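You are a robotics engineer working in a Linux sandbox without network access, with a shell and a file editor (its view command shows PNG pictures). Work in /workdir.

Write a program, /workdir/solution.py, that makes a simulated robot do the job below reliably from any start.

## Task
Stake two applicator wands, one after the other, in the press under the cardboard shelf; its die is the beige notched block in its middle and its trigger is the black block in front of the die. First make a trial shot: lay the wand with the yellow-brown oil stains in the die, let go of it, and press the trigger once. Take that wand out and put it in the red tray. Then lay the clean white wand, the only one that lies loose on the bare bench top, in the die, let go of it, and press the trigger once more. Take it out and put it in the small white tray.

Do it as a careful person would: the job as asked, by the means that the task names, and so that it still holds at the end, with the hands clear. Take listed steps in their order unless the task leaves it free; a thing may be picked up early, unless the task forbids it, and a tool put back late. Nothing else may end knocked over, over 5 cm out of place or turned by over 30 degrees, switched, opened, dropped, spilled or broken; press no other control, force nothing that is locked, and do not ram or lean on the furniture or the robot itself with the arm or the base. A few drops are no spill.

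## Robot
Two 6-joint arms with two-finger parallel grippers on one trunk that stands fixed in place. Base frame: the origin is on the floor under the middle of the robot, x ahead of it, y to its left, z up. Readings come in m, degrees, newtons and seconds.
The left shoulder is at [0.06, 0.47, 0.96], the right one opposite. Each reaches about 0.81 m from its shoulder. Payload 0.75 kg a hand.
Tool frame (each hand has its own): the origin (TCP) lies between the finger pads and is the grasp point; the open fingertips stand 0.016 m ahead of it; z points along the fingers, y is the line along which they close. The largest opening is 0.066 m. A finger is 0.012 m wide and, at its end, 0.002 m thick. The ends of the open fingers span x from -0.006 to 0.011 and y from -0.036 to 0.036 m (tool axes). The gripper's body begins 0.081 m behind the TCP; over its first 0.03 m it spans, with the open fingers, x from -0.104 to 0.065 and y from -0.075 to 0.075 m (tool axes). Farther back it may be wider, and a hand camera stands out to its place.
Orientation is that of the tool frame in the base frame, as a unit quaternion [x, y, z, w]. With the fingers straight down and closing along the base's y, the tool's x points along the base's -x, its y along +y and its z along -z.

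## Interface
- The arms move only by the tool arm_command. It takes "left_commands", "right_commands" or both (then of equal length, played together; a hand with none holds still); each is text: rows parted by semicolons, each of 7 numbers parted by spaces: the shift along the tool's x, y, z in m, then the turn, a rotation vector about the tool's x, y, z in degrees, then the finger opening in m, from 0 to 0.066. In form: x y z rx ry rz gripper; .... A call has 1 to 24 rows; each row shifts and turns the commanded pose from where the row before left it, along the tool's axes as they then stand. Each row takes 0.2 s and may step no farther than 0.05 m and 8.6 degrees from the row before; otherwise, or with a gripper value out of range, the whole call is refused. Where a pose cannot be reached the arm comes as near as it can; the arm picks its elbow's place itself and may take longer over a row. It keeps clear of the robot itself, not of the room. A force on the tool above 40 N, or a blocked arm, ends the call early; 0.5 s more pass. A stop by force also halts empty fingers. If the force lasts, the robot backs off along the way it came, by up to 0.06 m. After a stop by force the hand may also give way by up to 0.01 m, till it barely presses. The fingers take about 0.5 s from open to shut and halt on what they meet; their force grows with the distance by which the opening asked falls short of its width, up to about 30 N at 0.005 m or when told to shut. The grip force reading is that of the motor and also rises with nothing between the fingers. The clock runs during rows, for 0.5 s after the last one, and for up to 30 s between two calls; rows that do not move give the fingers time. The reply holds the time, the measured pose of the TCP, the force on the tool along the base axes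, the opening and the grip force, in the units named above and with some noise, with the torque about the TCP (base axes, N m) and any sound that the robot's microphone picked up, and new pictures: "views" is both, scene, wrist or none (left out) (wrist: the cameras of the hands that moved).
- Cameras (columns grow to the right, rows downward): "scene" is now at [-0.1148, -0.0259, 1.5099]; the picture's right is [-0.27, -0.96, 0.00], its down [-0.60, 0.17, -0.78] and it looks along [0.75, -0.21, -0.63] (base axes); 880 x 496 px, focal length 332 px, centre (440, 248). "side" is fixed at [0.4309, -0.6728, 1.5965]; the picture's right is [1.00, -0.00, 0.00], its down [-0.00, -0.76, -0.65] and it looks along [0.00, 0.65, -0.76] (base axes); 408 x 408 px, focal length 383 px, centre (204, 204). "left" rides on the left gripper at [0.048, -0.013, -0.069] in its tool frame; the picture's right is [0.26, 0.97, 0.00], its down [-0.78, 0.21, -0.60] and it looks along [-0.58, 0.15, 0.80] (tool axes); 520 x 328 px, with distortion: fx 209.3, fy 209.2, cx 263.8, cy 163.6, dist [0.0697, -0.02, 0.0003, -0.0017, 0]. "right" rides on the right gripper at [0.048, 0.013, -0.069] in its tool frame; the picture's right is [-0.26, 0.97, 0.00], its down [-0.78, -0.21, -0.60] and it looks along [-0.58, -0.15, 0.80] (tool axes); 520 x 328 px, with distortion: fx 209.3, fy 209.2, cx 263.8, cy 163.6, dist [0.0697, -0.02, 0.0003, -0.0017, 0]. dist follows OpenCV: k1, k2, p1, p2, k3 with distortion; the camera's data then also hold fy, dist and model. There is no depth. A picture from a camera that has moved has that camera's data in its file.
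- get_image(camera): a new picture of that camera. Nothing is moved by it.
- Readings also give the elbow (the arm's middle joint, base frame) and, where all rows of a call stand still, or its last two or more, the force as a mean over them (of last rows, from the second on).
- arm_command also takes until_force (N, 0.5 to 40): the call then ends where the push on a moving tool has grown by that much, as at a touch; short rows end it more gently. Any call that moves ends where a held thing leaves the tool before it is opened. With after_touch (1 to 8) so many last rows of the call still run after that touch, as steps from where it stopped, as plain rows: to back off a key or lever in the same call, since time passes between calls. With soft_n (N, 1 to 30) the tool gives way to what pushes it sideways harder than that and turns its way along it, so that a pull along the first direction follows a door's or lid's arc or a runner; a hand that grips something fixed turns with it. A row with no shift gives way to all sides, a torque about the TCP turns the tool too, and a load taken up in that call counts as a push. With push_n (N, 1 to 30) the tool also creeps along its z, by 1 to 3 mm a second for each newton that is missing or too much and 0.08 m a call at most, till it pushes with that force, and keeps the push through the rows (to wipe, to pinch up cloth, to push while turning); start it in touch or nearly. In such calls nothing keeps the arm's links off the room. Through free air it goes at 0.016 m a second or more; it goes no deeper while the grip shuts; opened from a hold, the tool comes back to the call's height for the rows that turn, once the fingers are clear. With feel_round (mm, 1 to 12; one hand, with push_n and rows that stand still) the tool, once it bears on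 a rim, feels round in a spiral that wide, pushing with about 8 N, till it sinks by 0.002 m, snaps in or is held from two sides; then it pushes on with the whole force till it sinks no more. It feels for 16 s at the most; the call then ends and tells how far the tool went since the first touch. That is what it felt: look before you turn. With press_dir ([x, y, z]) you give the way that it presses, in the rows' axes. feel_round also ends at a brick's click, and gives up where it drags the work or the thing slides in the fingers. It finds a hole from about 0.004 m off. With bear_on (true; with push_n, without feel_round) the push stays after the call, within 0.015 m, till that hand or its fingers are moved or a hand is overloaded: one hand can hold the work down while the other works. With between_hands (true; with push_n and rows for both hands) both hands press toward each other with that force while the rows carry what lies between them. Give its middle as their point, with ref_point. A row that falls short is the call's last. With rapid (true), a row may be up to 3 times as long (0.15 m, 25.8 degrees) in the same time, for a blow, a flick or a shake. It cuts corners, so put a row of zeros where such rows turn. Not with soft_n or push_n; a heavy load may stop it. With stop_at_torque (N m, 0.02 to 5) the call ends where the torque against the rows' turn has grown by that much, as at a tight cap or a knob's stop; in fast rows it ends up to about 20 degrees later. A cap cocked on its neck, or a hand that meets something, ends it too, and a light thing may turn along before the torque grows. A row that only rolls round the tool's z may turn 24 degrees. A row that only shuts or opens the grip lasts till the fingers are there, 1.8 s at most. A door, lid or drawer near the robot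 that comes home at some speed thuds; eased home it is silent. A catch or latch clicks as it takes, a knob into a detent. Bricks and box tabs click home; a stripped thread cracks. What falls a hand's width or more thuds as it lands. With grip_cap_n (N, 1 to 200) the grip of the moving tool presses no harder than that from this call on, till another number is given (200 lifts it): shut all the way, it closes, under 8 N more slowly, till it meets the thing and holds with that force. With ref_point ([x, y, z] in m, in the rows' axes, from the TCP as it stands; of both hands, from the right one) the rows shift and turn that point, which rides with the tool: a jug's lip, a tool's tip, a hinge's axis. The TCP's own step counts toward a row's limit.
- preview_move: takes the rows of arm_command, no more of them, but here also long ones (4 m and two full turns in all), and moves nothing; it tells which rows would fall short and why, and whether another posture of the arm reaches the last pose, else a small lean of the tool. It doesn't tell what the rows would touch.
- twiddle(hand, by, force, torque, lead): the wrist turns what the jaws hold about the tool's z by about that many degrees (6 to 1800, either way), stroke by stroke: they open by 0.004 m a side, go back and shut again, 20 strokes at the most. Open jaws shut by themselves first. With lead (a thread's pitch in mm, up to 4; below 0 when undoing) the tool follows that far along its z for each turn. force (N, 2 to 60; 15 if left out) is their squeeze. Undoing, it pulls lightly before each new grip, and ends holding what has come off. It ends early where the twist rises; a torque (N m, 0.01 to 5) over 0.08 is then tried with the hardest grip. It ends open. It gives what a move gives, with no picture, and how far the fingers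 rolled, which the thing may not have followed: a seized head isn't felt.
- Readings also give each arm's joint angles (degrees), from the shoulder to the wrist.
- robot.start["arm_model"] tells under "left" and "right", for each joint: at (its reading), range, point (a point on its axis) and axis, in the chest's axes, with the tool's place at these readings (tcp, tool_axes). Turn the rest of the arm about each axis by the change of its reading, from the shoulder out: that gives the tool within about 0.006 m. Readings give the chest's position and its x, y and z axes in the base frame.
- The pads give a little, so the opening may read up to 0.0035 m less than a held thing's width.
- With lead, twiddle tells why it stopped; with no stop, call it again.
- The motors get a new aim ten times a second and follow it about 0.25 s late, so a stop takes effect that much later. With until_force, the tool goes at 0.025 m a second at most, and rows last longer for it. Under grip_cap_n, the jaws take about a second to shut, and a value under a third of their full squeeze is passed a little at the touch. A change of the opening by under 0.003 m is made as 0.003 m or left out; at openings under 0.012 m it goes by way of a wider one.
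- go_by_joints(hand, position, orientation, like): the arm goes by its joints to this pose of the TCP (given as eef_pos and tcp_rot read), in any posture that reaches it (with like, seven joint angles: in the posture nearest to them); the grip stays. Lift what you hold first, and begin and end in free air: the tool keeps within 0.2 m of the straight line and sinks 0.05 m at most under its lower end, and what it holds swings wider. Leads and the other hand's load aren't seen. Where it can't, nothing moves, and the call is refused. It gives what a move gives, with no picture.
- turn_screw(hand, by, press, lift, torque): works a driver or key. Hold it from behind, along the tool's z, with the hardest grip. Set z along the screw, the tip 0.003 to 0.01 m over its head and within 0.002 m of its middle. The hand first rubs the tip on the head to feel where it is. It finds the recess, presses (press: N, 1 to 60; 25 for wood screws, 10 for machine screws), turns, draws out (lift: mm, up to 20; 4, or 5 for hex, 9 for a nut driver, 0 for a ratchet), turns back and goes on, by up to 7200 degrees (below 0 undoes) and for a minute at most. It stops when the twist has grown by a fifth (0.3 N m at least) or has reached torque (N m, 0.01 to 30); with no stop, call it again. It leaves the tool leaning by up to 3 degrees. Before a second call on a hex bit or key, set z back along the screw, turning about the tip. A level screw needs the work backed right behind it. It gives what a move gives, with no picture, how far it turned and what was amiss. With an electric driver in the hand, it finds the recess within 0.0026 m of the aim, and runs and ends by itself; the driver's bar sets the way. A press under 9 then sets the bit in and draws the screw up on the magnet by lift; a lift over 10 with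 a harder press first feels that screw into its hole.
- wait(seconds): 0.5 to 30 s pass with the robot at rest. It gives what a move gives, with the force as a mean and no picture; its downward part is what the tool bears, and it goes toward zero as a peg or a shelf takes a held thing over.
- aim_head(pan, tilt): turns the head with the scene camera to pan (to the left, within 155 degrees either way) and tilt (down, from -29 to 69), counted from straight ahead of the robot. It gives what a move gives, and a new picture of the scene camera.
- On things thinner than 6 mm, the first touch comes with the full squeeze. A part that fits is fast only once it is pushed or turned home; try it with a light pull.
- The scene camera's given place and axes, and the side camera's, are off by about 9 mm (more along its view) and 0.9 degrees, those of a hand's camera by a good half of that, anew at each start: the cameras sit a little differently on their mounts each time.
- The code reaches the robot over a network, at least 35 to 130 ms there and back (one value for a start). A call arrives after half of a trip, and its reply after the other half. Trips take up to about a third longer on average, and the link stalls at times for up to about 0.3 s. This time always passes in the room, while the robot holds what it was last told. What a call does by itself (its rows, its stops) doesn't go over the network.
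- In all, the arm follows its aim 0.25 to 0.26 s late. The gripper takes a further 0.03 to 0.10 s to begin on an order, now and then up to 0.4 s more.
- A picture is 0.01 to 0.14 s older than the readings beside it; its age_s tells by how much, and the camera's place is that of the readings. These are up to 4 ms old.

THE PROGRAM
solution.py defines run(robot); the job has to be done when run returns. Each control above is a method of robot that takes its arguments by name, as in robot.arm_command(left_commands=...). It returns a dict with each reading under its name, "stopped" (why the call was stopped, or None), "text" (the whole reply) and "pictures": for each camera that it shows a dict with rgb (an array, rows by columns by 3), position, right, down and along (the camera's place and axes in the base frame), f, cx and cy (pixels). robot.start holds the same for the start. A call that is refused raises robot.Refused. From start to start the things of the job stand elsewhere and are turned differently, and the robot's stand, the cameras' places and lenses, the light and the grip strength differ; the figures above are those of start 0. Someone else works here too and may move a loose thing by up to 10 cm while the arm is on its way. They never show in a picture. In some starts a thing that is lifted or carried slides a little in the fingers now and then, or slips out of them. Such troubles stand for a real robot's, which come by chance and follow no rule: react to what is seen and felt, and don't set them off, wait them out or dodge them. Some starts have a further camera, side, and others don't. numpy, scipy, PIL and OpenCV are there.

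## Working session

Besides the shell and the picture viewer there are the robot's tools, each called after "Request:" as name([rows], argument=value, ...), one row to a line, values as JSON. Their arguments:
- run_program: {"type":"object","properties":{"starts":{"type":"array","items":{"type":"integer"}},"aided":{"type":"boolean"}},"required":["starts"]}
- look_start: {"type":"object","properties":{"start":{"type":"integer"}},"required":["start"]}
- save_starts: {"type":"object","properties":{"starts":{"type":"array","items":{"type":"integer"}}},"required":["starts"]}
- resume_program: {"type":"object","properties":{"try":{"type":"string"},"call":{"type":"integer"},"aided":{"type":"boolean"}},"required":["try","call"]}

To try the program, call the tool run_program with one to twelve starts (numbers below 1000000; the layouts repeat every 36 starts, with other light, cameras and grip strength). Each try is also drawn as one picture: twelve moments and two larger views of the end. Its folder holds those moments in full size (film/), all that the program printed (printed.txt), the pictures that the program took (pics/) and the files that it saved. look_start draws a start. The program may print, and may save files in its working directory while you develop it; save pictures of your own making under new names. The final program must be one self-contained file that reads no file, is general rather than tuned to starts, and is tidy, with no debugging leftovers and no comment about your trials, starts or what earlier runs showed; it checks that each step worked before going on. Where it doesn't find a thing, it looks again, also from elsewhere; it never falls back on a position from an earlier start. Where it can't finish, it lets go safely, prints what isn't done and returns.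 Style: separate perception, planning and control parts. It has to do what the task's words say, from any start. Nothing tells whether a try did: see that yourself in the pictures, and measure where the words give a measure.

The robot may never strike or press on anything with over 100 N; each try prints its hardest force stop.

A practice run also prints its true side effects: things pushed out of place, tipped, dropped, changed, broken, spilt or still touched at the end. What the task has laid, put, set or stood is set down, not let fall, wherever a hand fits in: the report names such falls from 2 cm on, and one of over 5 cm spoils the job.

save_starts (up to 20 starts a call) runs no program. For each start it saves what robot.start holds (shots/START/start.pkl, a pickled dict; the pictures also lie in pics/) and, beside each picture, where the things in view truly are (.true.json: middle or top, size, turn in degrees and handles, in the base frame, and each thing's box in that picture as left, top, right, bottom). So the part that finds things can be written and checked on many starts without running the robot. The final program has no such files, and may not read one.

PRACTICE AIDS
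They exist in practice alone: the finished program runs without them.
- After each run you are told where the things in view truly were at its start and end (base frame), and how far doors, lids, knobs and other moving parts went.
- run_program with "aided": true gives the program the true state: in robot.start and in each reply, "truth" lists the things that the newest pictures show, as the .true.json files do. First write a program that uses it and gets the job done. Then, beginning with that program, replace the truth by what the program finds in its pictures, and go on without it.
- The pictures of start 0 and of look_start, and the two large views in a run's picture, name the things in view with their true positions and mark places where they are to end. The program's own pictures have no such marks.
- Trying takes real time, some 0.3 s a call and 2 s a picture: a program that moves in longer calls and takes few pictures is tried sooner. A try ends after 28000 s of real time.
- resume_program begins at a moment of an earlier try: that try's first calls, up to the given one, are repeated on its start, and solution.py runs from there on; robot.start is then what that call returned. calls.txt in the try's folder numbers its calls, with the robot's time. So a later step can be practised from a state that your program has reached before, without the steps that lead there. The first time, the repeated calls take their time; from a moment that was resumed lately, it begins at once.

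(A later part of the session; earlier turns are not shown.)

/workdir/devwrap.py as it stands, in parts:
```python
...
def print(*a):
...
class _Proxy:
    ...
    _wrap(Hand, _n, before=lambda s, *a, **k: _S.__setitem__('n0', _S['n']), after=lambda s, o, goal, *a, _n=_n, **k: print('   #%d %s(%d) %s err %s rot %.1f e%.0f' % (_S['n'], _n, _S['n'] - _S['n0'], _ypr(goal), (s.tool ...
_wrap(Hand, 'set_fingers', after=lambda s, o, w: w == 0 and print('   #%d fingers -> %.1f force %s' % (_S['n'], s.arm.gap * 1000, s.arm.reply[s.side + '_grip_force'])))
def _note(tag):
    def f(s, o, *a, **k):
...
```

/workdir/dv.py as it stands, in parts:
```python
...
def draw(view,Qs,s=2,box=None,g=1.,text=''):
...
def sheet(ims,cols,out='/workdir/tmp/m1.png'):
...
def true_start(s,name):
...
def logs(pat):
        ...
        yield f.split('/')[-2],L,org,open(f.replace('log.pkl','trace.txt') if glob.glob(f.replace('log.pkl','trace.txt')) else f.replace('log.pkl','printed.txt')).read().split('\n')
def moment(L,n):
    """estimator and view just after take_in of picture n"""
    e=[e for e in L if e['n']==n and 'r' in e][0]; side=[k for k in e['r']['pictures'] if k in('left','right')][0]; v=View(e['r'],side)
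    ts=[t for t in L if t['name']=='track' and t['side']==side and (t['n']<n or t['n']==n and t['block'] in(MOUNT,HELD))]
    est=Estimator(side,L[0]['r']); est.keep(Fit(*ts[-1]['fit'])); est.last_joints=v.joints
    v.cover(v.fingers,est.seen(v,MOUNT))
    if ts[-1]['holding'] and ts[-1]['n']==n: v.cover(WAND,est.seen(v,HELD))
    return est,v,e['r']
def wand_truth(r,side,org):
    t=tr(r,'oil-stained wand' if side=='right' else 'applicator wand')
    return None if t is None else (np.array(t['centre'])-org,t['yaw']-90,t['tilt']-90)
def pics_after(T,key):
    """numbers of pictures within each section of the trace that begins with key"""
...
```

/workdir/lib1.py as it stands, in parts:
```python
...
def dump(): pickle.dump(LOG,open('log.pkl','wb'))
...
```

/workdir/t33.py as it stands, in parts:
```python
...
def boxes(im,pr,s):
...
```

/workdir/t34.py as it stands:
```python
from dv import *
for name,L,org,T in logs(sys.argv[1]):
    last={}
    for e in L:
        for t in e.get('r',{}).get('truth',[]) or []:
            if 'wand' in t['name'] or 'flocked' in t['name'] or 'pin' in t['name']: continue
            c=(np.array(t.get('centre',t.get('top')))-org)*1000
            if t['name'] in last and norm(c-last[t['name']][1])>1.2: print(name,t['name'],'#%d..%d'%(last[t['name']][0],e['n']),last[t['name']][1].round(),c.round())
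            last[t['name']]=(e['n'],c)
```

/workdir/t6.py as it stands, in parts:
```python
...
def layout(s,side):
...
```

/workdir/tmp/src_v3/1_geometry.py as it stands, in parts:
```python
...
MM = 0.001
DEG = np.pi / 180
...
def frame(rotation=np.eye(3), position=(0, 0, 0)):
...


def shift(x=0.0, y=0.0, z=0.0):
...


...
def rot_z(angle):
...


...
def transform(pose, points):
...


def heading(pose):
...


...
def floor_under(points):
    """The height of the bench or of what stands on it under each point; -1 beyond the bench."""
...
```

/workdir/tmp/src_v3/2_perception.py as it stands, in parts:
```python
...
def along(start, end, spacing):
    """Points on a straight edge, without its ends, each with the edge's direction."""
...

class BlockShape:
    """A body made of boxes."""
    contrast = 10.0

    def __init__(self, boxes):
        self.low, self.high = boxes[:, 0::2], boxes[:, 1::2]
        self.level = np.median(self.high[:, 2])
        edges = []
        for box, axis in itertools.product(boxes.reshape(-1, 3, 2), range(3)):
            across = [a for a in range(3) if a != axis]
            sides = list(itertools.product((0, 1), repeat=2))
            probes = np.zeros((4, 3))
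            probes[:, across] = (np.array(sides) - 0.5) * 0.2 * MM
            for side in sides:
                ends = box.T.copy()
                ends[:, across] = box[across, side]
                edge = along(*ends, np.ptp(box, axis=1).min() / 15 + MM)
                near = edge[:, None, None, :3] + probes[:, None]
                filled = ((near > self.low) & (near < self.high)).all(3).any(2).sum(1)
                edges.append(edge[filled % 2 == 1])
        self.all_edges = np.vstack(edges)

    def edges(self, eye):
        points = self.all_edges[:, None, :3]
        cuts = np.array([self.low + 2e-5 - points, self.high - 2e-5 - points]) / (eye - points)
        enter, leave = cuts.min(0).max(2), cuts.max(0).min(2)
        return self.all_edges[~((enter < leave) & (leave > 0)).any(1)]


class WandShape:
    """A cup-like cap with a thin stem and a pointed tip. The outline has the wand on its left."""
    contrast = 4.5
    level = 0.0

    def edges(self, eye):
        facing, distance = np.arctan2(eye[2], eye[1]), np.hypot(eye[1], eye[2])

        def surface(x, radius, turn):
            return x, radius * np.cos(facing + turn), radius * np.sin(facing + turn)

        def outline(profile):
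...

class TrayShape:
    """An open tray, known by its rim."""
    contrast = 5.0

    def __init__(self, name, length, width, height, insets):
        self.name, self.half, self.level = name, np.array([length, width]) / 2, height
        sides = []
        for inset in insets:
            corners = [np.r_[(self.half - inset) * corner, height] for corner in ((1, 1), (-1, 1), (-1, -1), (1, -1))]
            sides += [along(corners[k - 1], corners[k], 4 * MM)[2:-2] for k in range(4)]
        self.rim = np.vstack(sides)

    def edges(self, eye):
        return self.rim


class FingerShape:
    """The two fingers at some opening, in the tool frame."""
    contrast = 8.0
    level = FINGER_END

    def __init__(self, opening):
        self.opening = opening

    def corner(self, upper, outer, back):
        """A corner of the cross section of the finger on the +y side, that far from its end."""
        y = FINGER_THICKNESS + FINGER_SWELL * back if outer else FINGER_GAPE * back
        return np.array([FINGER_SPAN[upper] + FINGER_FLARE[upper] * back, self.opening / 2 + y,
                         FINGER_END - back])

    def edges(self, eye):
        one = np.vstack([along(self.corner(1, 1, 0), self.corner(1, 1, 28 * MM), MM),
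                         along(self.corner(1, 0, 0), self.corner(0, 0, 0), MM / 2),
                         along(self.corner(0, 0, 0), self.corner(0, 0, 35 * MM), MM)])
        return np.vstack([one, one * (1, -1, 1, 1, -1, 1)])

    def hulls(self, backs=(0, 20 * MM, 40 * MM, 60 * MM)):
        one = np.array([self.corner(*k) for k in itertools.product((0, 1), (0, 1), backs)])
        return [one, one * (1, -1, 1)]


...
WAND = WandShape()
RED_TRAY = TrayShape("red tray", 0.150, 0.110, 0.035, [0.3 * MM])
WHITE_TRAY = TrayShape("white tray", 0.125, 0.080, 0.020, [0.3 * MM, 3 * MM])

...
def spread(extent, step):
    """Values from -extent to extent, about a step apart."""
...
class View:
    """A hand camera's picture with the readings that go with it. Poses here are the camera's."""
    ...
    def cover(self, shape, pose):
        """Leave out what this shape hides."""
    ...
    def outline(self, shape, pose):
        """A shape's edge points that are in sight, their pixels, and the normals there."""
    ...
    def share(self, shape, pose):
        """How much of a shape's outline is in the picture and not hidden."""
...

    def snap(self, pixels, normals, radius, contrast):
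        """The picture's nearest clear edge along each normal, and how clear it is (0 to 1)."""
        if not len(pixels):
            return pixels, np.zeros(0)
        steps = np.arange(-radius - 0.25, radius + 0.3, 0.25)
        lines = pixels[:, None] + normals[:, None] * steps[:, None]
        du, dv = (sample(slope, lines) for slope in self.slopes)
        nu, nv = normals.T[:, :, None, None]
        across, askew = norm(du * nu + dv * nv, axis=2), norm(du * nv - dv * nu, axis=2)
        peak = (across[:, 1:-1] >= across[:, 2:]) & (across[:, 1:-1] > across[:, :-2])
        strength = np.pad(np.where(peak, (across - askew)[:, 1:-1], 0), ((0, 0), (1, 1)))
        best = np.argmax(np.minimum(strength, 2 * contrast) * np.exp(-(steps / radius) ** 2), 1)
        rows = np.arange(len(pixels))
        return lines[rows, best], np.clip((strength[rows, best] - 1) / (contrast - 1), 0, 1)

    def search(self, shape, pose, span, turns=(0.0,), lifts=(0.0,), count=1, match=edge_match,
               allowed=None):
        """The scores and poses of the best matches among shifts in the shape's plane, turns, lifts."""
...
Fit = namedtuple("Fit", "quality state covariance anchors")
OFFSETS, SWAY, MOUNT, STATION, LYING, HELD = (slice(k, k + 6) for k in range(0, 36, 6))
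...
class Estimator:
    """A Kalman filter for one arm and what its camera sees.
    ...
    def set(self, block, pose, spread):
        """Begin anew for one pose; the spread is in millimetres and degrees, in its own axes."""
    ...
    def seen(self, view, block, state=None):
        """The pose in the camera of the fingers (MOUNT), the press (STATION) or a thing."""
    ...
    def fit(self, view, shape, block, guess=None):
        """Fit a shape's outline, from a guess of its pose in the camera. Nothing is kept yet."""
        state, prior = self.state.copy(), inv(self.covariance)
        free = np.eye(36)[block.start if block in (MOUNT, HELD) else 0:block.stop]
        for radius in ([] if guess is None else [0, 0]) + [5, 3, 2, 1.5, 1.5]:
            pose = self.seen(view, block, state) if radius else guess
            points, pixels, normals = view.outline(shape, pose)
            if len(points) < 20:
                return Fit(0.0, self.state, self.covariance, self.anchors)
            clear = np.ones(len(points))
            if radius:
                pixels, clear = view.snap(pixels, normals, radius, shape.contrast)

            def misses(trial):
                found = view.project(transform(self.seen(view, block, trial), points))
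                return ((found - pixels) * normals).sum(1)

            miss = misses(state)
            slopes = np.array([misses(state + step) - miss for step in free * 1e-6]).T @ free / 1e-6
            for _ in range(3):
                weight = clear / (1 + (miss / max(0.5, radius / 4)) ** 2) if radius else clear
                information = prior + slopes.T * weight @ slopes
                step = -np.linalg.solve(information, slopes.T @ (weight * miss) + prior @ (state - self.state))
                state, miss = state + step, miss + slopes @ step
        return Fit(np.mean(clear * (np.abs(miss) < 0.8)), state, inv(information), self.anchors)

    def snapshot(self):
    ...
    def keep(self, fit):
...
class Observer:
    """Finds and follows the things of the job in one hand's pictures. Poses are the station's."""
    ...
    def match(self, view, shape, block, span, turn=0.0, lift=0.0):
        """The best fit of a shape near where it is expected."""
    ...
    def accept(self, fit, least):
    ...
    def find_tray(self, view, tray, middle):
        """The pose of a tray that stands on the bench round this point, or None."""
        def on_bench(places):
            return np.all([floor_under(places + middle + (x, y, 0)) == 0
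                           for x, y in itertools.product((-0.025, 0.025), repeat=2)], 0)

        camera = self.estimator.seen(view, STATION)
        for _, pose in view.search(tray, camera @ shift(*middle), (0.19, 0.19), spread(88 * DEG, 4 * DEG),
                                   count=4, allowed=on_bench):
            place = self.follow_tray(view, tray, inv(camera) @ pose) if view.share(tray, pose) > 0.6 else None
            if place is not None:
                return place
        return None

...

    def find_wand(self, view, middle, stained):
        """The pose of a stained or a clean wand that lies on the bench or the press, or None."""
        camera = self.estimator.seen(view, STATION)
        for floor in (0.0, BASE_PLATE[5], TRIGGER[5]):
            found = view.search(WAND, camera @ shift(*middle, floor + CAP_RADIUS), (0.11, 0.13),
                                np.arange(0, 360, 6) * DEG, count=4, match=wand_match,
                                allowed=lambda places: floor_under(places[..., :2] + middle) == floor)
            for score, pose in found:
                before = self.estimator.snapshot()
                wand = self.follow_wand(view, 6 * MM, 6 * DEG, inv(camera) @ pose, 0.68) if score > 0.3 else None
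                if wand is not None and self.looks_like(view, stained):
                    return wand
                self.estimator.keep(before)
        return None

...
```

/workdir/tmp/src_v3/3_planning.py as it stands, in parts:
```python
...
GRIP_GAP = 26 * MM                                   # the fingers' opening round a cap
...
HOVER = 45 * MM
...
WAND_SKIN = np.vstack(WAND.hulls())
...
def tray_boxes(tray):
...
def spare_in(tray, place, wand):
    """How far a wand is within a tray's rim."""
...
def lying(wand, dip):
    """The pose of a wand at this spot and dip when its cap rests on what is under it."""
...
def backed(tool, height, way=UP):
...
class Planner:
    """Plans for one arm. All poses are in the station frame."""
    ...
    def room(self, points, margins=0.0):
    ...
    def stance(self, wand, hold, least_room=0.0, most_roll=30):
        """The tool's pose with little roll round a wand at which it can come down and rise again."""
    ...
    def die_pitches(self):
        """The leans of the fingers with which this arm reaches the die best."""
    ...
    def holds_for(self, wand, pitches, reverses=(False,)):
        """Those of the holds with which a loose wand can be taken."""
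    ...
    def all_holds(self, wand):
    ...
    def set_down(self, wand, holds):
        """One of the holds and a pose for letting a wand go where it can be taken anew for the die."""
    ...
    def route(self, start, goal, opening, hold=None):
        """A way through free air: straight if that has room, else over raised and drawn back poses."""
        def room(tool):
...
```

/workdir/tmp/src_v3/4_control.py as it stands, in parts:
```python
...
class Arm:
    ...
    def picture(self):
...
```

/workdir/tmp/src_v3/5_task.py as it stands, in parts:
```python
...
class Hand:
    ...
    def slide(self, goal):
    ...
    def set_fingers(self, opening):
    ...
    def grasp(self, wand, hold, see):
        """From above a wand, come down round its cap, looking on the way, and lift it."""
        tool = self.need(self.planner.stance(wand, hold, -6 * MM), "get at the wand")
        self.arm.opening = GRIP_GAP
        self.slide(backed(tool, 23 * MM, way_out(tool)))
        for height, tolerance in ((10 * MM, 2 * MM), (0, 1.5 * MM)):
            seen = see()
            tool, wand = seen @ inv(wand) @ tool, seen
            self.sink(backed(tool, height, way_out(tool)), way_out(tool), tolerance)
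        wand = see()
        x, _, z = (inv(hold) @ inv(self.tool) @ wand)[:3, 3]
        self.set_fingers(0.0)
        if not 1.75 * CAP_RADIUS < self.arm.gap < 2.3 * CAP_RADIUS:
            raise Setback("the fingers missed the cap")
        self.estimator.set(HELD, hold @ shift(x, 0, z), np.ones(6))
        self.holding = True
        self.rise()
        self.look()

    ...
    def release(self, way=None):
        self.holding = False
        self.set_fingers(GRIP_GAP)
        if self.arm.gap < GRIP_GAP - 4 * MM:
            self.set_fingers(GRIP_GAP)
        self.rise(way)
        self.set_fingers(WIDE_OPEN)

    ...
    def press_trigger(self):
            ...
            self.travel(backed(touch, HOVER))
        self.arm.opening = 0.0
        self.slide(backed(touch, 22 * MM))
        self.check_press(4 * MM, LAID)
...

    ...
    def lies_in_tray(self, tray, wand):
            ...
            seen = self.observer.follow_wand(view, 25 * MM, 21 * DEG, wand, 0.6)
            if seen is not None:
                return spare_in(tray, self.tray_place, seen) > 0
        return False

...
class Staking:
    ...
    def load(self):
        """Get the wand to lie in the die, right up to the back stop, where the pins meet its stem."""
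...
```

View /workdir/tmp/m1.png

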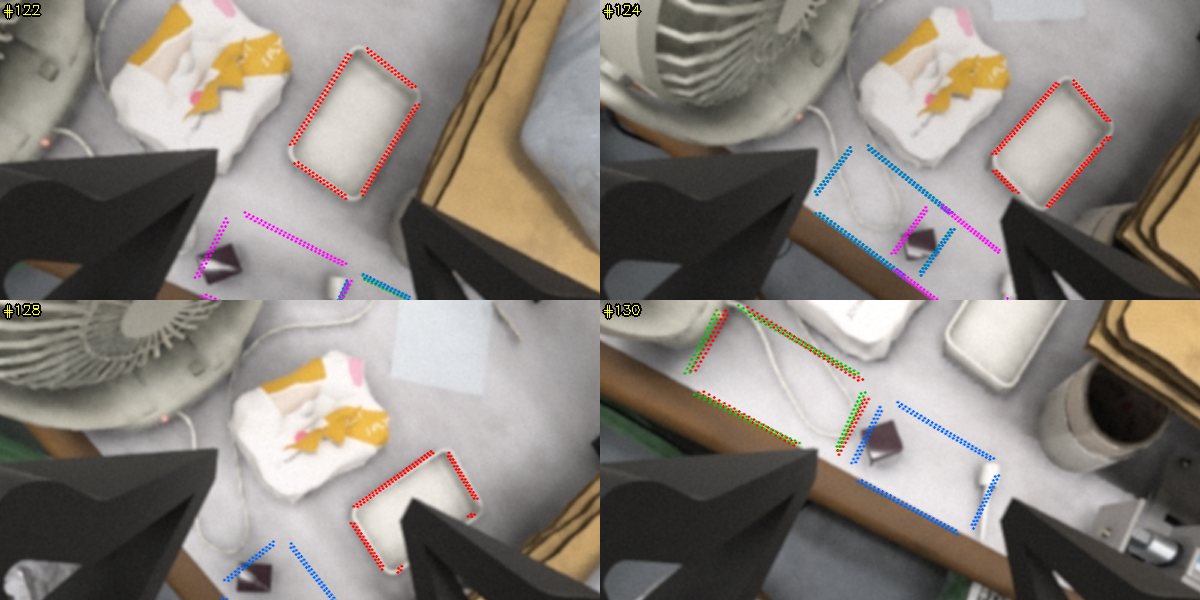

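```bash
cd /workdir; sed -i "s/if 'wand' in t\['name'\] or/if 'wand' in t['name'] or 'sheet' in t['name'] or 'trigger' in t['name'] or/" t34.py; python3 t34.py "020_*" | head -8
python3 - <<'EOF'
s=open('/workdir/dv.py').read()
a=s.index('def moment'); b=s.index('def wand_truth')
s=s[:a]+'''def moment(L,n):
    """estimator and view just after take_in of picture n"""
    e=[e for e in L if e['n']==n and 'r' in e][0]; side=[k for k in e['r']['pictures'] if k in('left','right')][0]; v=View(e['r'],side)
    est=Estimator(side,L[0]['r']); now=[t for t in L if t['name']=='track' and t['side']==side and t['n']==n]
    later=[t for t in now if t['block'] not in (MOUNT,HELD) and 'before' in t]
    ts=[t for t in L if t['name']=='track' and t['side']==side and t['ok'] and (t['n']<n or t['n']==n and t['block'] in(MOUNT,HELD))]
    est.keep(Fit(*(later[0]['before'] if later else ts[-1]['fit']))); est.last_joints=v.joints
    v.cover(v.fingers,est.seen(v,MOUNT))
    if any(t['holding'] for t in now): v.cover(WAND,est.seen(v,HELD))
    return est,v,e['r']
'''+s[b:]
open('/workdir/dv.py','w').write(s)
p='/workdir/src/2_perception.py'; s=open(p).read()
s=s.replace("np.abs(miss) < 0.8))","np.abs(miss) < shape.tolerance))")
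s=s.replace("    contrast = 10.0\n","    contrast, tolerance = 10.0, 0.8  # the slope of a clear edge, and by how many pixels it may be off\n").replace("    contrast = 4.5\n","    contrast, tolerance = 4.5, 0.8\n").replace("    contrast = 5.0\n","    contrast, tolerance = 5.0, 0.8\n").replace("    contrast = 8.0\n","    contrast, tolerance = 8.0, 0.8\n")
open(p,'w').write(s)
EOF
cat > t35.py <<'EOF'
from dv import *
import dv
rows=[]
for name,L,org,T in logs(sys.argv[1]):
    s=int(name.split('start')[1])
    for N in pics_after(T,'find_tray'):
        for n in N[:5]:
            try: est,v,r=moment(L,n)
            except IndexError: continue
            tray=RED_TRAY if est.side=='right' else WHITE_TRAY; out=1 if est.side=='left' else -1
            t=true_start(s,'reject tray' if out<0 else 'weighing tray'); c=np.array(t['centre'][:2])-org[:2]
            ob=Observer(est); cam=est.seen(v,STATION); mid=(0.13,out*.4,0)
            def on_bench(places): return np.all([floor_under(places+mid+(x,y,0))==0 for x,y in itertools.product((-0.025,0.025),repeat=2)],0)
            for sc,pose in v.search(tray,cam@shift(*mid),(.19,.19),spread(88*DEG,4*DEG),count=4,allowed=on_bench):
                sh=v.share(tray,pose)
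                if sh<.6: continue
                qs=[]
                for tol in (0.8,1.4):
                    tray.tolerance=tol; est.set(LYING,inv(cam)@pose,(10,10,2,.5,.5,5)); f=ob.match(v,tray,LYING,.01,3*DEG); qs.append(f.quality)
                was=est.snapshot(); est.keep(f); P=est.pose(LYING); est.keep(was)
                rows.append((name,n,est.side,norm(P[:2,3]-c)<.012 and abs(np.sin(heading(P)-t['yaw']*DEG))<.12,sc,sh,*qs,(P[:2,3]*1000).round()))
pickle.dump(rows,open('tmp/t35_%s.pkl'%sys.argv[2],'wb'))
EOF
(python3 t35.py "020_*" a & python3 t35.py "018_*" b; wait); python3 - <<'EOF'
import pickle
R=pickle.load(open('/workdir/tmp/t35_a.pkl','rb'))+pickle.load(open('/workdir/tmp/t35_b.pkl','rb'))
for side in ('left','right'):
    print(side,'true',sum(r[2]==side and r[3] for r in R))
    for r in sorted([r for r in R if r[2]==side and r[3]],key=lambda r:r[7])[:7]: print('  ',r[0],r[1],'sc%.2f sh%.2f q %.2f %.2f'%r[4:8])
    print(' false')
    for r in sorted([r for r in R if r[2]==side and not r[3]],key=lambda r:-r[7])[:5]: print('  ',r[0],r[1],'sc%.2f sh%.2f q %.2f %.2f'%r[4:8],r[8])
EOF
```

```text
020_start47 reject tray #40..41 [  77. -346.   17.] [  77. -349.   17.]
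left true 56
   020_start67 221 sc0.84 sh0.91 q 0.35 0.52
   020_start64 231 sc0.59 sh1.00 q 0.44 0.55
   020_start64 233 sc0.88 sh1.00 q 0.39 0.63
   020_start41 214 sc1.26 sh1.00 q 0.53 0.65
   020_start64 231 sc1.23 sh1.00 q 0.51 0.67
   020_start47 208 sc0.97 sh0.76 q 0.37 0.67
   020_start36 223 sc0.78 sh0.89 q 0.46 0.69
 false
   020_start40 227 sc0.53 sh0.70 q 0.76 0.76 [100. 369.]
   020_start41 225 sc0.47 sh0.63 q 0.72 0.73 [ 92. 375.]
   020_start67 223 sc0.56 sh0.77 q 0.47 0.71 [115. 382.]
   020_start40 219 sc0.71 sh0.98 q 0.39 0.68 [130. 374.]
   020_start64 237 sc0.76 sh1.00 q 0.42 0.65 [183. 368.]
right true 35
   018_start0 107 sc0.57 sh0.67 q 0.25 0.34
   018_start2 101 sc0.80 sh0.76 q 0.32 0.51
   020_start41 99 sc0.94 sh0.83 q 0.44 0.64
   020_start47 98 sc1.41 sh1.00 q 0.69 0.72
   018_start0 12 sc1.45 sh0.82 q 0.71 0.77
   020_start36 12 sc1.34 sh0.80 q 0.72 0.82
   020_start67 12 sc1.41 sh0.80 q 0.82 0.83
 false
   020_start64 102 sc0.95 sh0.70 q 0.80 0.80 [  59. -439.]
   020_start67 101 sc1.28 sh1.00 q 0.68 0.74 [  93. -333.]
   018_start4 28 sc0.89 sh0.76 q 0.70 0.73 [  31. -278.]
   018_start4 28 sc0.88 sh0.75 q 0.70 0.73 [  31. -279.]
   018_start2 12 sc0.94 sh0.86 q 0.67 0.73 [ 102. -455.]
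```

```bash
cd /workdir; cat > t36.py <<'EOF'
from dv import *
import collections
R=pickle.load(open('/workdir/tmp/t35_a.pkl','rb'))+pickle.load(open('/workdir/tmp/t35_b.pkl','rb'))
import re
Z={}
for name in set(r[0] for r in R):
    z=None
    for l in open('runs/%s/trace.txt'%name):
        m=re.match(r'\s+#(\d+) travel\(\d+\) \(\[([^\]]*)\]',l)
        if m: Z[name,int(m.group(1))+1]=float(m.group(2).split()[2])
G=collections.defaultdict(list)
for r in R:
    if Z.get(r[:2],0)>=139: G[r[:3]].append(r)
for side in ('left','right'):
    K=[k for k in G if k[2]==side]; print(side,len(K))
    B=sorted([max([r for r in G[k] if r[3]],key=lambda r:r[7]) for k in K if any(r[3] for r in G[k])],key=lambda r:r[7]); print(' with true',len(B))
    for r in B[:6]: print('  ',r[0],r[1],'sc%.2f sh%.2f q %.2f %.2f'%r[4:8])
    print(' false')
    for r in sorted([r for k in K for r in G[k] if not r[3]],key=lambda r:-r[7])[:5]: print('  ',r[0],r[1],'sc%.2f sh%.2f q %.2f %.2f'%r[4:8],r[8],'true best %.2f'%max([q[7] for q in G[r[:3]] if q[3]],default=0))
EOF
python3 t36.py
```

```text
left 58
 with true 45
   020_start64 231 sc1.23 sh1.00 q 0.51 0.67
   020_start47 208 sc0.97 sh0.76 q 0.37 0.67
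   020_start67 219 sc1.48 sh1.00 q 0.49 0.70
   020_start67 221 sc1.04 sh0.78 q 0.52 0.72
   020_start64 237 sc1.33 sh0.96 q 0.50 0.73
   020_start41 214 sc0.80 sh1.00 q 0.56 0.76
 false
   020_start67 223 sc0.56 sh0.77 q 0.47 0.71 [115. 382.] true best 0.86
   020_start40 219 sc0.71 sh0.98 q 0.39 0.68 [130. 374.] true best 0.87
   020_start64 237 sc0.76 sh1.00 q 0.42 0.65 [183. 368.] true best 0.73
   018_start4 230 sc0.64 sh0.64 q 0.53 0.63 [145. 345.] true best 1.00
   020_start64 235 sc0.56 sh1.00 q 0.46 0.62 [182. 368.] true best 0.80
right 23
 with true 21
   018_start0 12 sc1.45 sh0.82 q 0.71 0.77
   020_start36 12 sc1.34 sh0.80 q 0.72 0.82
   020_start67 12 sc1.41 sh0.80 q 0.82 0.83
   020_start41 99 sc1.77 sh0.91 q 0.91 0.91
   020_start47 98 sc1.54 sh1.00 q 0.84 0.94
   020_start40 103 sc1.89 sh1.00 q 0.94 0.95
 false
   020_start64 102 sc0.95 sh0.70 q 0.80 0.80 [  59. -439.] true best 0.99
   020_start67 101 sc1.28 sh1.00 q 0.68 0.74 [  93. -333.] true best 0.96
   018_start4 28 sc0.89 sh0.76 q 0.70 0.73 [  31. -278.] true best 1.00
   018_start4 28 sc0.88 sh0.75 q 0.70 0.73 [  31. -279.] true best 1.00
   018_start2 12 sc0.94 sh0.86 q 0.67 0.73 [ 102. -455.] true best 1.00
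```

```bash
cd /workdir; cat > t37.py <<'EOF'
from dv import *
ims=[]
for run,n in eval(sys.argv[1]):
    name,L,org,T=next(logs(run)); est,v,r=moment(L,n)
    t=max([t for t in L if t['n']==n and t['name']=='track' and 'tray' in t['shape']],key=lambda t:t['q']); est.keep(Fit(*t['fit']))
    sh=WHITE_TRAY if est.side=='left' else RED_TRAY; P,Q,N=v.outline(sh,est.seen(v,LYING)); m=Q.mean(0)
    ims+= [draw(v,[],3,(int(m[0])-65,int(m[1])-55,130,110),text='%s %d q%.2f'%(run,n,t['q'])),draw(v,[Q],3,(int(m[0])-65,int(m[1])-55,130,110))]
sheet(ims,4)
EOF
python3 t37.py "[('020_start67',219),('020_start64',231),('020_start47',208),('020_start41',214)]"; for s in 40 47 36 41 64 67; do awk '/left lay_in_tray/,/left release/' runs/020_start$s/trace.txt | grep -c "travel"; done
```

```text
5
4
3
5
6
5
```

View /workdir/tmp/m1.png

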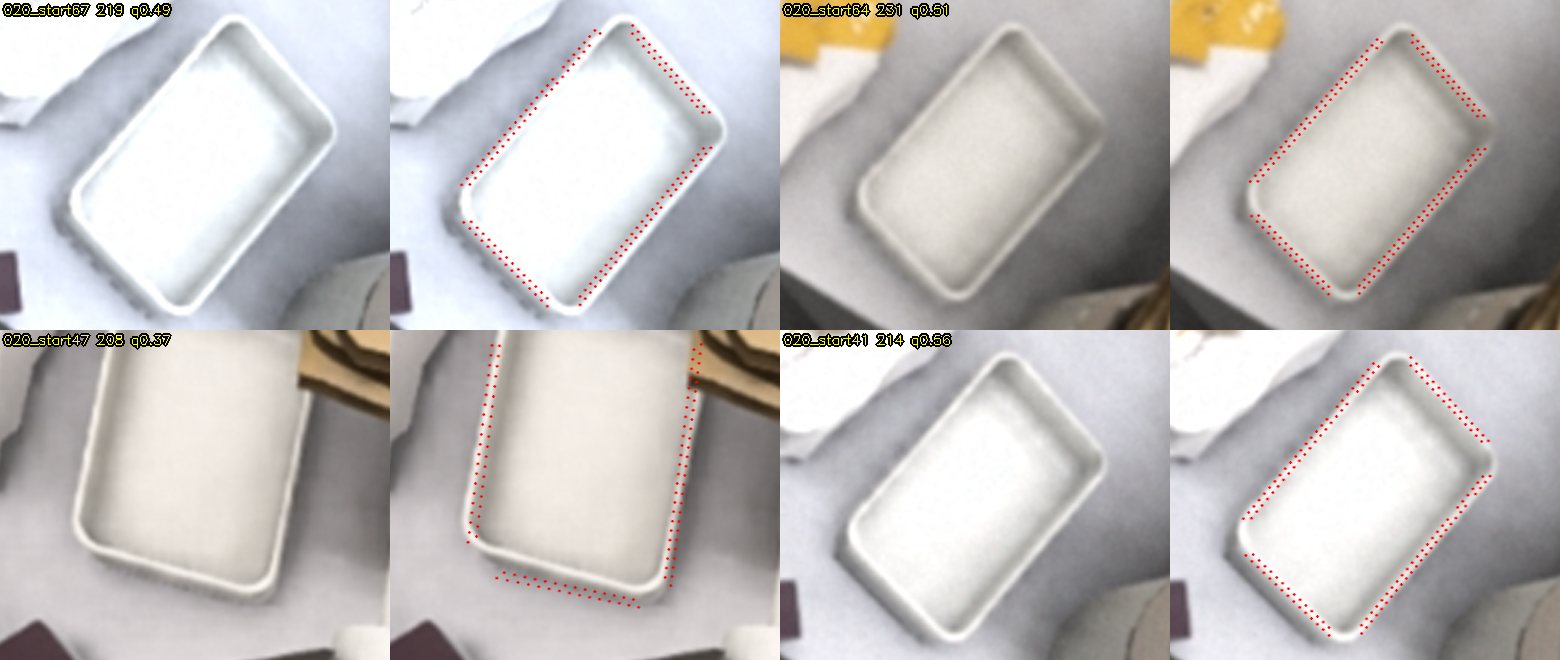

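```bash
cd /workdir; python3 - <<'EOF'
p='/workdir/src/2_perception.py'; s=open(p).read()
s=s.replace('''class BlockShape:
    """A body made of boxes."""
    contrast, tolerance = 10.0, 0.8  # the slope of a clear edge, and by how many pixels it may be off
''','''class Shape:
    """A thing's edges as an eye sees them, and how they show in a picture."""
    contrast = 10.0  # the slope of a clear edge
    tolerance = 0.8  # how many pixels an edge may be off
    signed = False   # whether each edge has its brighter side on its right
    level = 0.0      # the height of the plane in which the shape is searched for


class BlockShape(Shape):
    """A body made of boxes."""
''')
s=s.replace('''class WandShape:''','class WandShape(Shape):').replace("    contrast, tolerance = 4.5, 0.8\n    level = 0.0\n","    contrast = 4.5\n")
s=s.replace('class FingerShape:','class FingerShape(Shape):').replace("    contrast, tolerance = 8.0, 0.8\n","    contrast = 8.0\n")
a=s.index('class TrayShape'); b=s.index('class FingerShape')
s=s[:a]+'''class TrayShape(Shape):
    """An open tray, known by its rim: by the outer edge, or by both edges if the rim is bright."""
    contrast = 5.0
    tolerance = 1.3

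    def __init__(self, name, length, width, height, bright):
        self.name, self.half, self.level, self.signed = name, np.array([length, width]) / 2, height, bright
        sides = []
        for inset, sense in [(0.1 * MM, -1), (3 * MM, 1)][:1 + bright]:
            corners = [np.r_[(self.half - inset) * corner, height]
                       for corner in ((1, 1), (-1, 1), (-1, -1), (1, -1))[::sense]]
            sides += [along(corners[k - 1], corners[k], 4 * MM)[2:-2] for k in range(4)]
        self.rim = np.vstack(sides)

    def edges(self, eye):
        return self.rim


'''+s[b:]
s=s.replace('0.035, [0.3 * MM])','0.035, bright=False)').replace('0.020, [0.3 * MM, 3 * MM])','0.020, bright=True)')
s=s.replace("def snap(self, pixels, normals, radius, contrast):","def snap(self, shape, pixels, normals, radius):")
s=s.replace('''        across, askew = norm(du * nu + dv * nv, axis=2), norm(du * nv - dv * nu, axis=2)
''','''        across, askew = du * nu + dv * nv, du * nv - dv * nu
        if shape.signed:
            across, askew = across[..., :1].clip(0), askew[..., :1]
        across, askew = norm(across, axis=2), norm(askew, axis=2)
''').replace("np.minimum(strength, 2 * contrast)","np.minimum(strength, 2 * shape.contrast)").replace("/ (contrast - 1), 0, 1)","/ (shape.contrast - 1), 0, 1)")
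s=s.replace("view.snap(pixels, normals, radius, shape.contrast)","view.snap(shape, pixels, normals, radius)")
open(p,'w').write(s)
EOF
sed -i 's/for tol in (0.8,1.4)/for tol in (1.0,1.3)/; s/for n in N\[:5\]:/for n in N[:6]:/' t35.py; (python3 t35.py "020_*" a & python3 t35.py "018_*" b; wait); python3 t36.py
```

```text
left 59
 with true 46
   020_start64 237 sc1.31 sh0.96 q 0.53 0.57
   020_start64 132 sc1.31 sh0.97 q 0.54 0.58
   020_start64 231 sc1.25 sh1.00 q 0.63 0.70
   020_start64 124 sc1.15 sh0.93 q 0.68 0.72
   020_start64 233 sc1.28 sh1.00 q 0.65 0.75
   020_start41 214 sc0.81 sh1.00 q 0.72 0.79
 false
   018_start3 216 sc0.62 sh0.62 q 0.63 0.66 [133. 354.] true best 0.00
   020_start64 235 sc0.57 sh1.00 q 0.56 0.61 [181. 368.] true best 0.94
   018_start5 316 sc0.51 sh0.65 q 0.52 0.54 [145. 354.] true best 1.00
   020_start64 233 sc0.86 sh1.00 q 0.53 0.53 [156. 372.] true best 0.75
   018_start3 216 sc0.61 sh0.61 q 0.50 0.51 [146. 346.] true best 0.00
right 23
 with true 22
   018_start0 12 sc1.45 sh0.82 q 0.72 0.76
   020_start36 12 sc1.34 sh0.80 q 0.74 0.76
   020_start67 12 sc1.43 sh0.80 q 0.82 0.83
   020_start41 99 sc1.76 sh0.93 q 0.91 0.91
   020_start47 98 sc1.78 sh1.00 q 0.90 0.93
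   020_start40 103 sc1.89 sh1.00 q 0.95 0.95
 false
   020_start64 102 sc0.96 sh0.69 q 0.80 0.81 [  59. -439.] true best 0.99
   020_start67 101 sc1.26 sh1.00 q 0.72 0.77 [  94. -333.] true best 0.96
   018_start4 28 sc0.90 sh0.76 q 0.71 0.73 [  31. -278.] true best 1.00
   018_start4 28 sc0.87 sh0.74 q 0.71 0.73 [  31. -278.] true best 1.00
   018_start2 12 sc0.93 sh0.86 q 0.70 0.72 [ 103. -455.] true best 1.00
```

```bash
cd /workdir; python3 - <<'EOF'
p='/workdir/src/2_perception.py'; s=open(p).read()
a=s.index('        camera = self.estimator.seen(view, STATION)\n        for _, pose in view.search(tray'); b=s.index('    def find_wand')
s=s[:a]+'''        camera, before = self.estimator.seen(view, STATION), self.estimator.snapshot()
        options = []
        for score, pose in view.search(tray, camera @ shift(*middle), (0.19, 0.19), spread(88 * DEG, 4 * DEG),
                                       count=4, allowed=on_bench):
            options.append((score * self.match_tray(view, tray, inv(camera) @ pose).quality, pose))
            self.estimator.keep(before)
        merit, pose = max(options, key=lambda option: option[0], default=(0, None))
        found = merit > 0.55 and view.share(tray, pose) > 0.7
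        return self.follow_tray(view, tray, inv(camera) @ pose) if found else None

    def match_tray(self, view, tray, place):
        self.estimator.set(LYING, place, (10, 10, 2, 0.5, 0.5, 5))
        return self.match(view, tray, LYING, 10 * MM, 3 * DEG)

    def follow_tray(self, view, tray, place):
        if not self.accept(self.match_tray(view, tray, place), 0.5):
            return None
        place = level(self.estimator.pose(LYING))
        return shift(z=-place[2, 3]) @ place

'''+s[b:]
open(p,'w').write(s)
p='/workdir/src/5_task.py'; s=open(p).read()
s=s.replace('''        self.arm.opening = GRIP_GAP
        self.slide(backed(tool, 23''','''        self.set_fingers(GRIP_GAP)
        self.slide(backed(tool, 23''')
s=s.replace('''        self.arm.opening = 0.0
        self.slide(backed(touch''','''        self.set_fingers(0.0)
        self.slide(backed(touch''')
s=s.replace('''            if seen is not None:
                return spare_in(tray, self.tray_place, seen) > 0''','''            if seen is not None:
                self.find_tray(tray)
                return spare_in(tray, self.tray_place, seen) > 0''')
open(p,'w').write(s)
EOF
sed -i 's/w == 0 and print/w == 0 and s.arm.gap > .004 and print/' devwrap.py; ./mk.sh; cat > t38.py <<'EOF'
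from dv import *
import re
tot=[0,0,0]; t0=time.time()
for name,L,org,T in logs(sys.argv[1]):
    s=int(name.split('start')[1]); Z={}
    for l in T:
        m=re.match(r'\s+#(\d+) travel\(\d+\) \(\[([^\]]*)\]',l)
        if m: Z[int(m.group(1))+1]=float(m.group(2).split()[2])
    out_=''
    for N in pics_after(T,'find_tray'):
        for n in N[:6]:
            if Z.get(n,0)<139: continue
            est,v,r=moment(L,n)
            tray=RED_TRAY if est.side=='right' else WHITE_TRAY; out=1 if est.side=='left' else -1
            t=true_start(s,'reject tray' if out<0 else 'weighing tray'); c=np.array(t['centre'][:2])-org[:2]
            P=Observer(est).find_tray(v,tray,(.13,out*.4,0))
            k=0 if P is None else 1 if norm(P[:2,3]-c)<.009 and abs(np.sin(heading(P)-t['yaw']*DEG))<.07 else 2
            tot[k]+=1; out_+='-+'[k] if k<2 else '[BAD %d %s]'%(n,((P[:2,3]-c)*1000).round())
        out_+=' '
    print(name,out_)
print(tot,(time.time()-t0)/sum(tot))
EOF
(python3 t38.py "020_*" & python3 t38.py "018_*" >tmp/o4.txt; wait; cat tmp/o4.txt)
```

```text
1559 solution.py
020_start36 + + + ++ 
020_start40 + + + ++-+ 
020_start41 + + + ++++ 
020_start47 + + + +++ 
020_start64 + + ++-+-+ + ++++- 
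020_start67 + + + +++- 
[5, 41, 0] 0.9477726739385853
018_start0 + - + -- 
018_start11 + - + 
018_start2 + - + -- --+ 
018_start3 + + + --+- 
018_start4 + + - + -- -- - 
018_start5 + - + -- --+- -- 
[26, 17, 0] 1.041018003641173
```

```bash
cd /workdir; cat > t39.py <<'EOF'
from t6 import *
side=sys.argv[1]; rng=np.random.default_rng(int(sys.argv[2])); shape=RED_TRAY if side=='right' else WHITE_TRAY; n=0
while n<int(sys.argv[3]):
    s=int(rng.integers(36)); org,W,place=layout(s,side)
    a=rng.uniform(0,7); d=rng.uniform(.03,.1); W=shift(d*np.cos(a),d*np.sin(a))@W@frame(rot_z(rng.uniform(-.5,.5))); W=lying(W,0)
    est=Estimator(side,st); est.set(STATION,shift(*org),(1,)*6); P=Planner(est); P.obstacles['tray']=(place,tray_boxes(shape))
    pts=transform(W,WAND_SKIN)
    if pts[:,0].min()<-.04 or (floor_under(pts)!=0).any() or P.room(pts+(0,0,.006))<.004 or spare_in(shape,place,W)>-.02: continue
    n+=1; t0=time.time(); H=P.holds_for(W,P.die_pitches()); m='direct'
    if not H:
        A=P.all_holds(W); pl=P.set_down(W,A) if A else None; m='NOHOLD' if not A else 'NOSPOT(%d)'%len(A) if pl is None else 'turn'
        if pl is not None:
            a=P.stance(W,pl[0],-.006); b=P.stance(pl[1],pl[0])
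            if P.route(backed(a,HOVER),backed(b,HOVER),.018,pl[0]) is None: m='NOROUTE'
    print(s,(W[:2,3]*1000).round(),round(heading(W)/DEG),m,'t%.0f'%(time.time()-t0),flush=True)
EOF
(timeout 500 python3 t39.py left 1 30 > tmp/o4.txt & timeout 500 python3 t39.py right 1 30 > tmp/o5.txt; wait); paste tmp/o4.txt tmp/o5.txt | column -t -s$'\t'
```

```text
bash: column: command not found
```

```bash
cd /workdir; paste tmp/o4.txt tmp/o5.txt
```

```text
10 [ 32. 362.] -147 turn t1	17 [  17. -273.] -64 NOHOLD t0
10 [ 49. 251.] -174 NOHOLD t0	27 [  44. -269.] -92 NOHOLD t0
19 [ 32. 230.] -179 NOHOLD t0	19 [ -14. -372.] -108 turn t0
27 [ 52. 244.] -165 NOHOLD t0	27 [   7. -358.] -94 turn t0
5 [ 33. 364.] -172 turn t1	32 [  26. -351.] -111 turn t1
28 [ 43. 275.] -167 turn t4	28 [  -2. -326.] -96 turn t0
25 [ 57. 316.] -172 turn t3	25 [  44. -279.] -63 NOHOLD t0
21 [ 44. 288.] -164 turn t4	25 [  11. -285.] -101 turn t0
33 [ 26. 245.] 179 NOHOLD t0	7 [  39. -331.] -98 turn t1
26 [ 41. 268.] 178 turn t4	21 [  -2. -313.] -93 turn t0
13 [ 64. 321.] -169 NOHOLD t0	20 [  59. -307.] -84 turn t0
1 [ 30. 274.] -168 turn t5	19 [  41. -257.] -74 NOHOLD t0
15 [ 61. 319.] -177 turn t2	6 [  18. -272.] -89 turn t1
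24 [ 81. 316.] 174 NOHOLD t0	26 [  -5. -334.] -111 turn t0
32 [ 92. 321.] -172 NOHOLD t0	19 [  39. -337.] -70 turn t1
5 [ 24. 273.] -164 turn t5	1 [ -17. -328.] -97 turn t0
16 [ 34. 369.] -159 turn t1	15 [  15. -282.] -106 turn t1
22 [ 27. 356.] -137 turn t1	14 [  67. -274.] -115 NOHOLD t0
32 [ 85. 312.] -174 NOHOLD t0	32 [  14. -281.] -63 NOHOLD t0
24 [ 69. 310.] -157 NOHOLD t0	14 [  31. -269.] -75 NOHOLD t0
31 [ 42. 265.] -150 NOHOLD t0	23 [  17. -269.] -103 turn t1
15 [ 31. 262.] -155 NOHOLD t0	34 [  22. -271.] -111 turn t0
29 [ 28. 357.] 174 turn t1	24 [  36. -286.] -115 turn t1
26 [ 31. 270.] -170 turn t5	32 [  46. -280.] -101 turn t1
34 [ 50. 281.] -178 turn t3	5 [ -23. -328.] -93 turn t0
31 [ 19. 365.] -135 turn t1	1 [  29. -311.] -65 turn t0
31 [ 49. 259.] -174 turn t2	25 [  72. -254.] -82 NOHOLD t0
31 [  8. 365.] -133 turn t0	1 [  13. -372.] -116 turn t0
34 [ 58. 322.] 173 turn t2	32 [  24. -266.] -78 NOHOLD t0
24 [ 44. 285.] 178 turn t3	21 [  19. -317.] -83 turn t0
```

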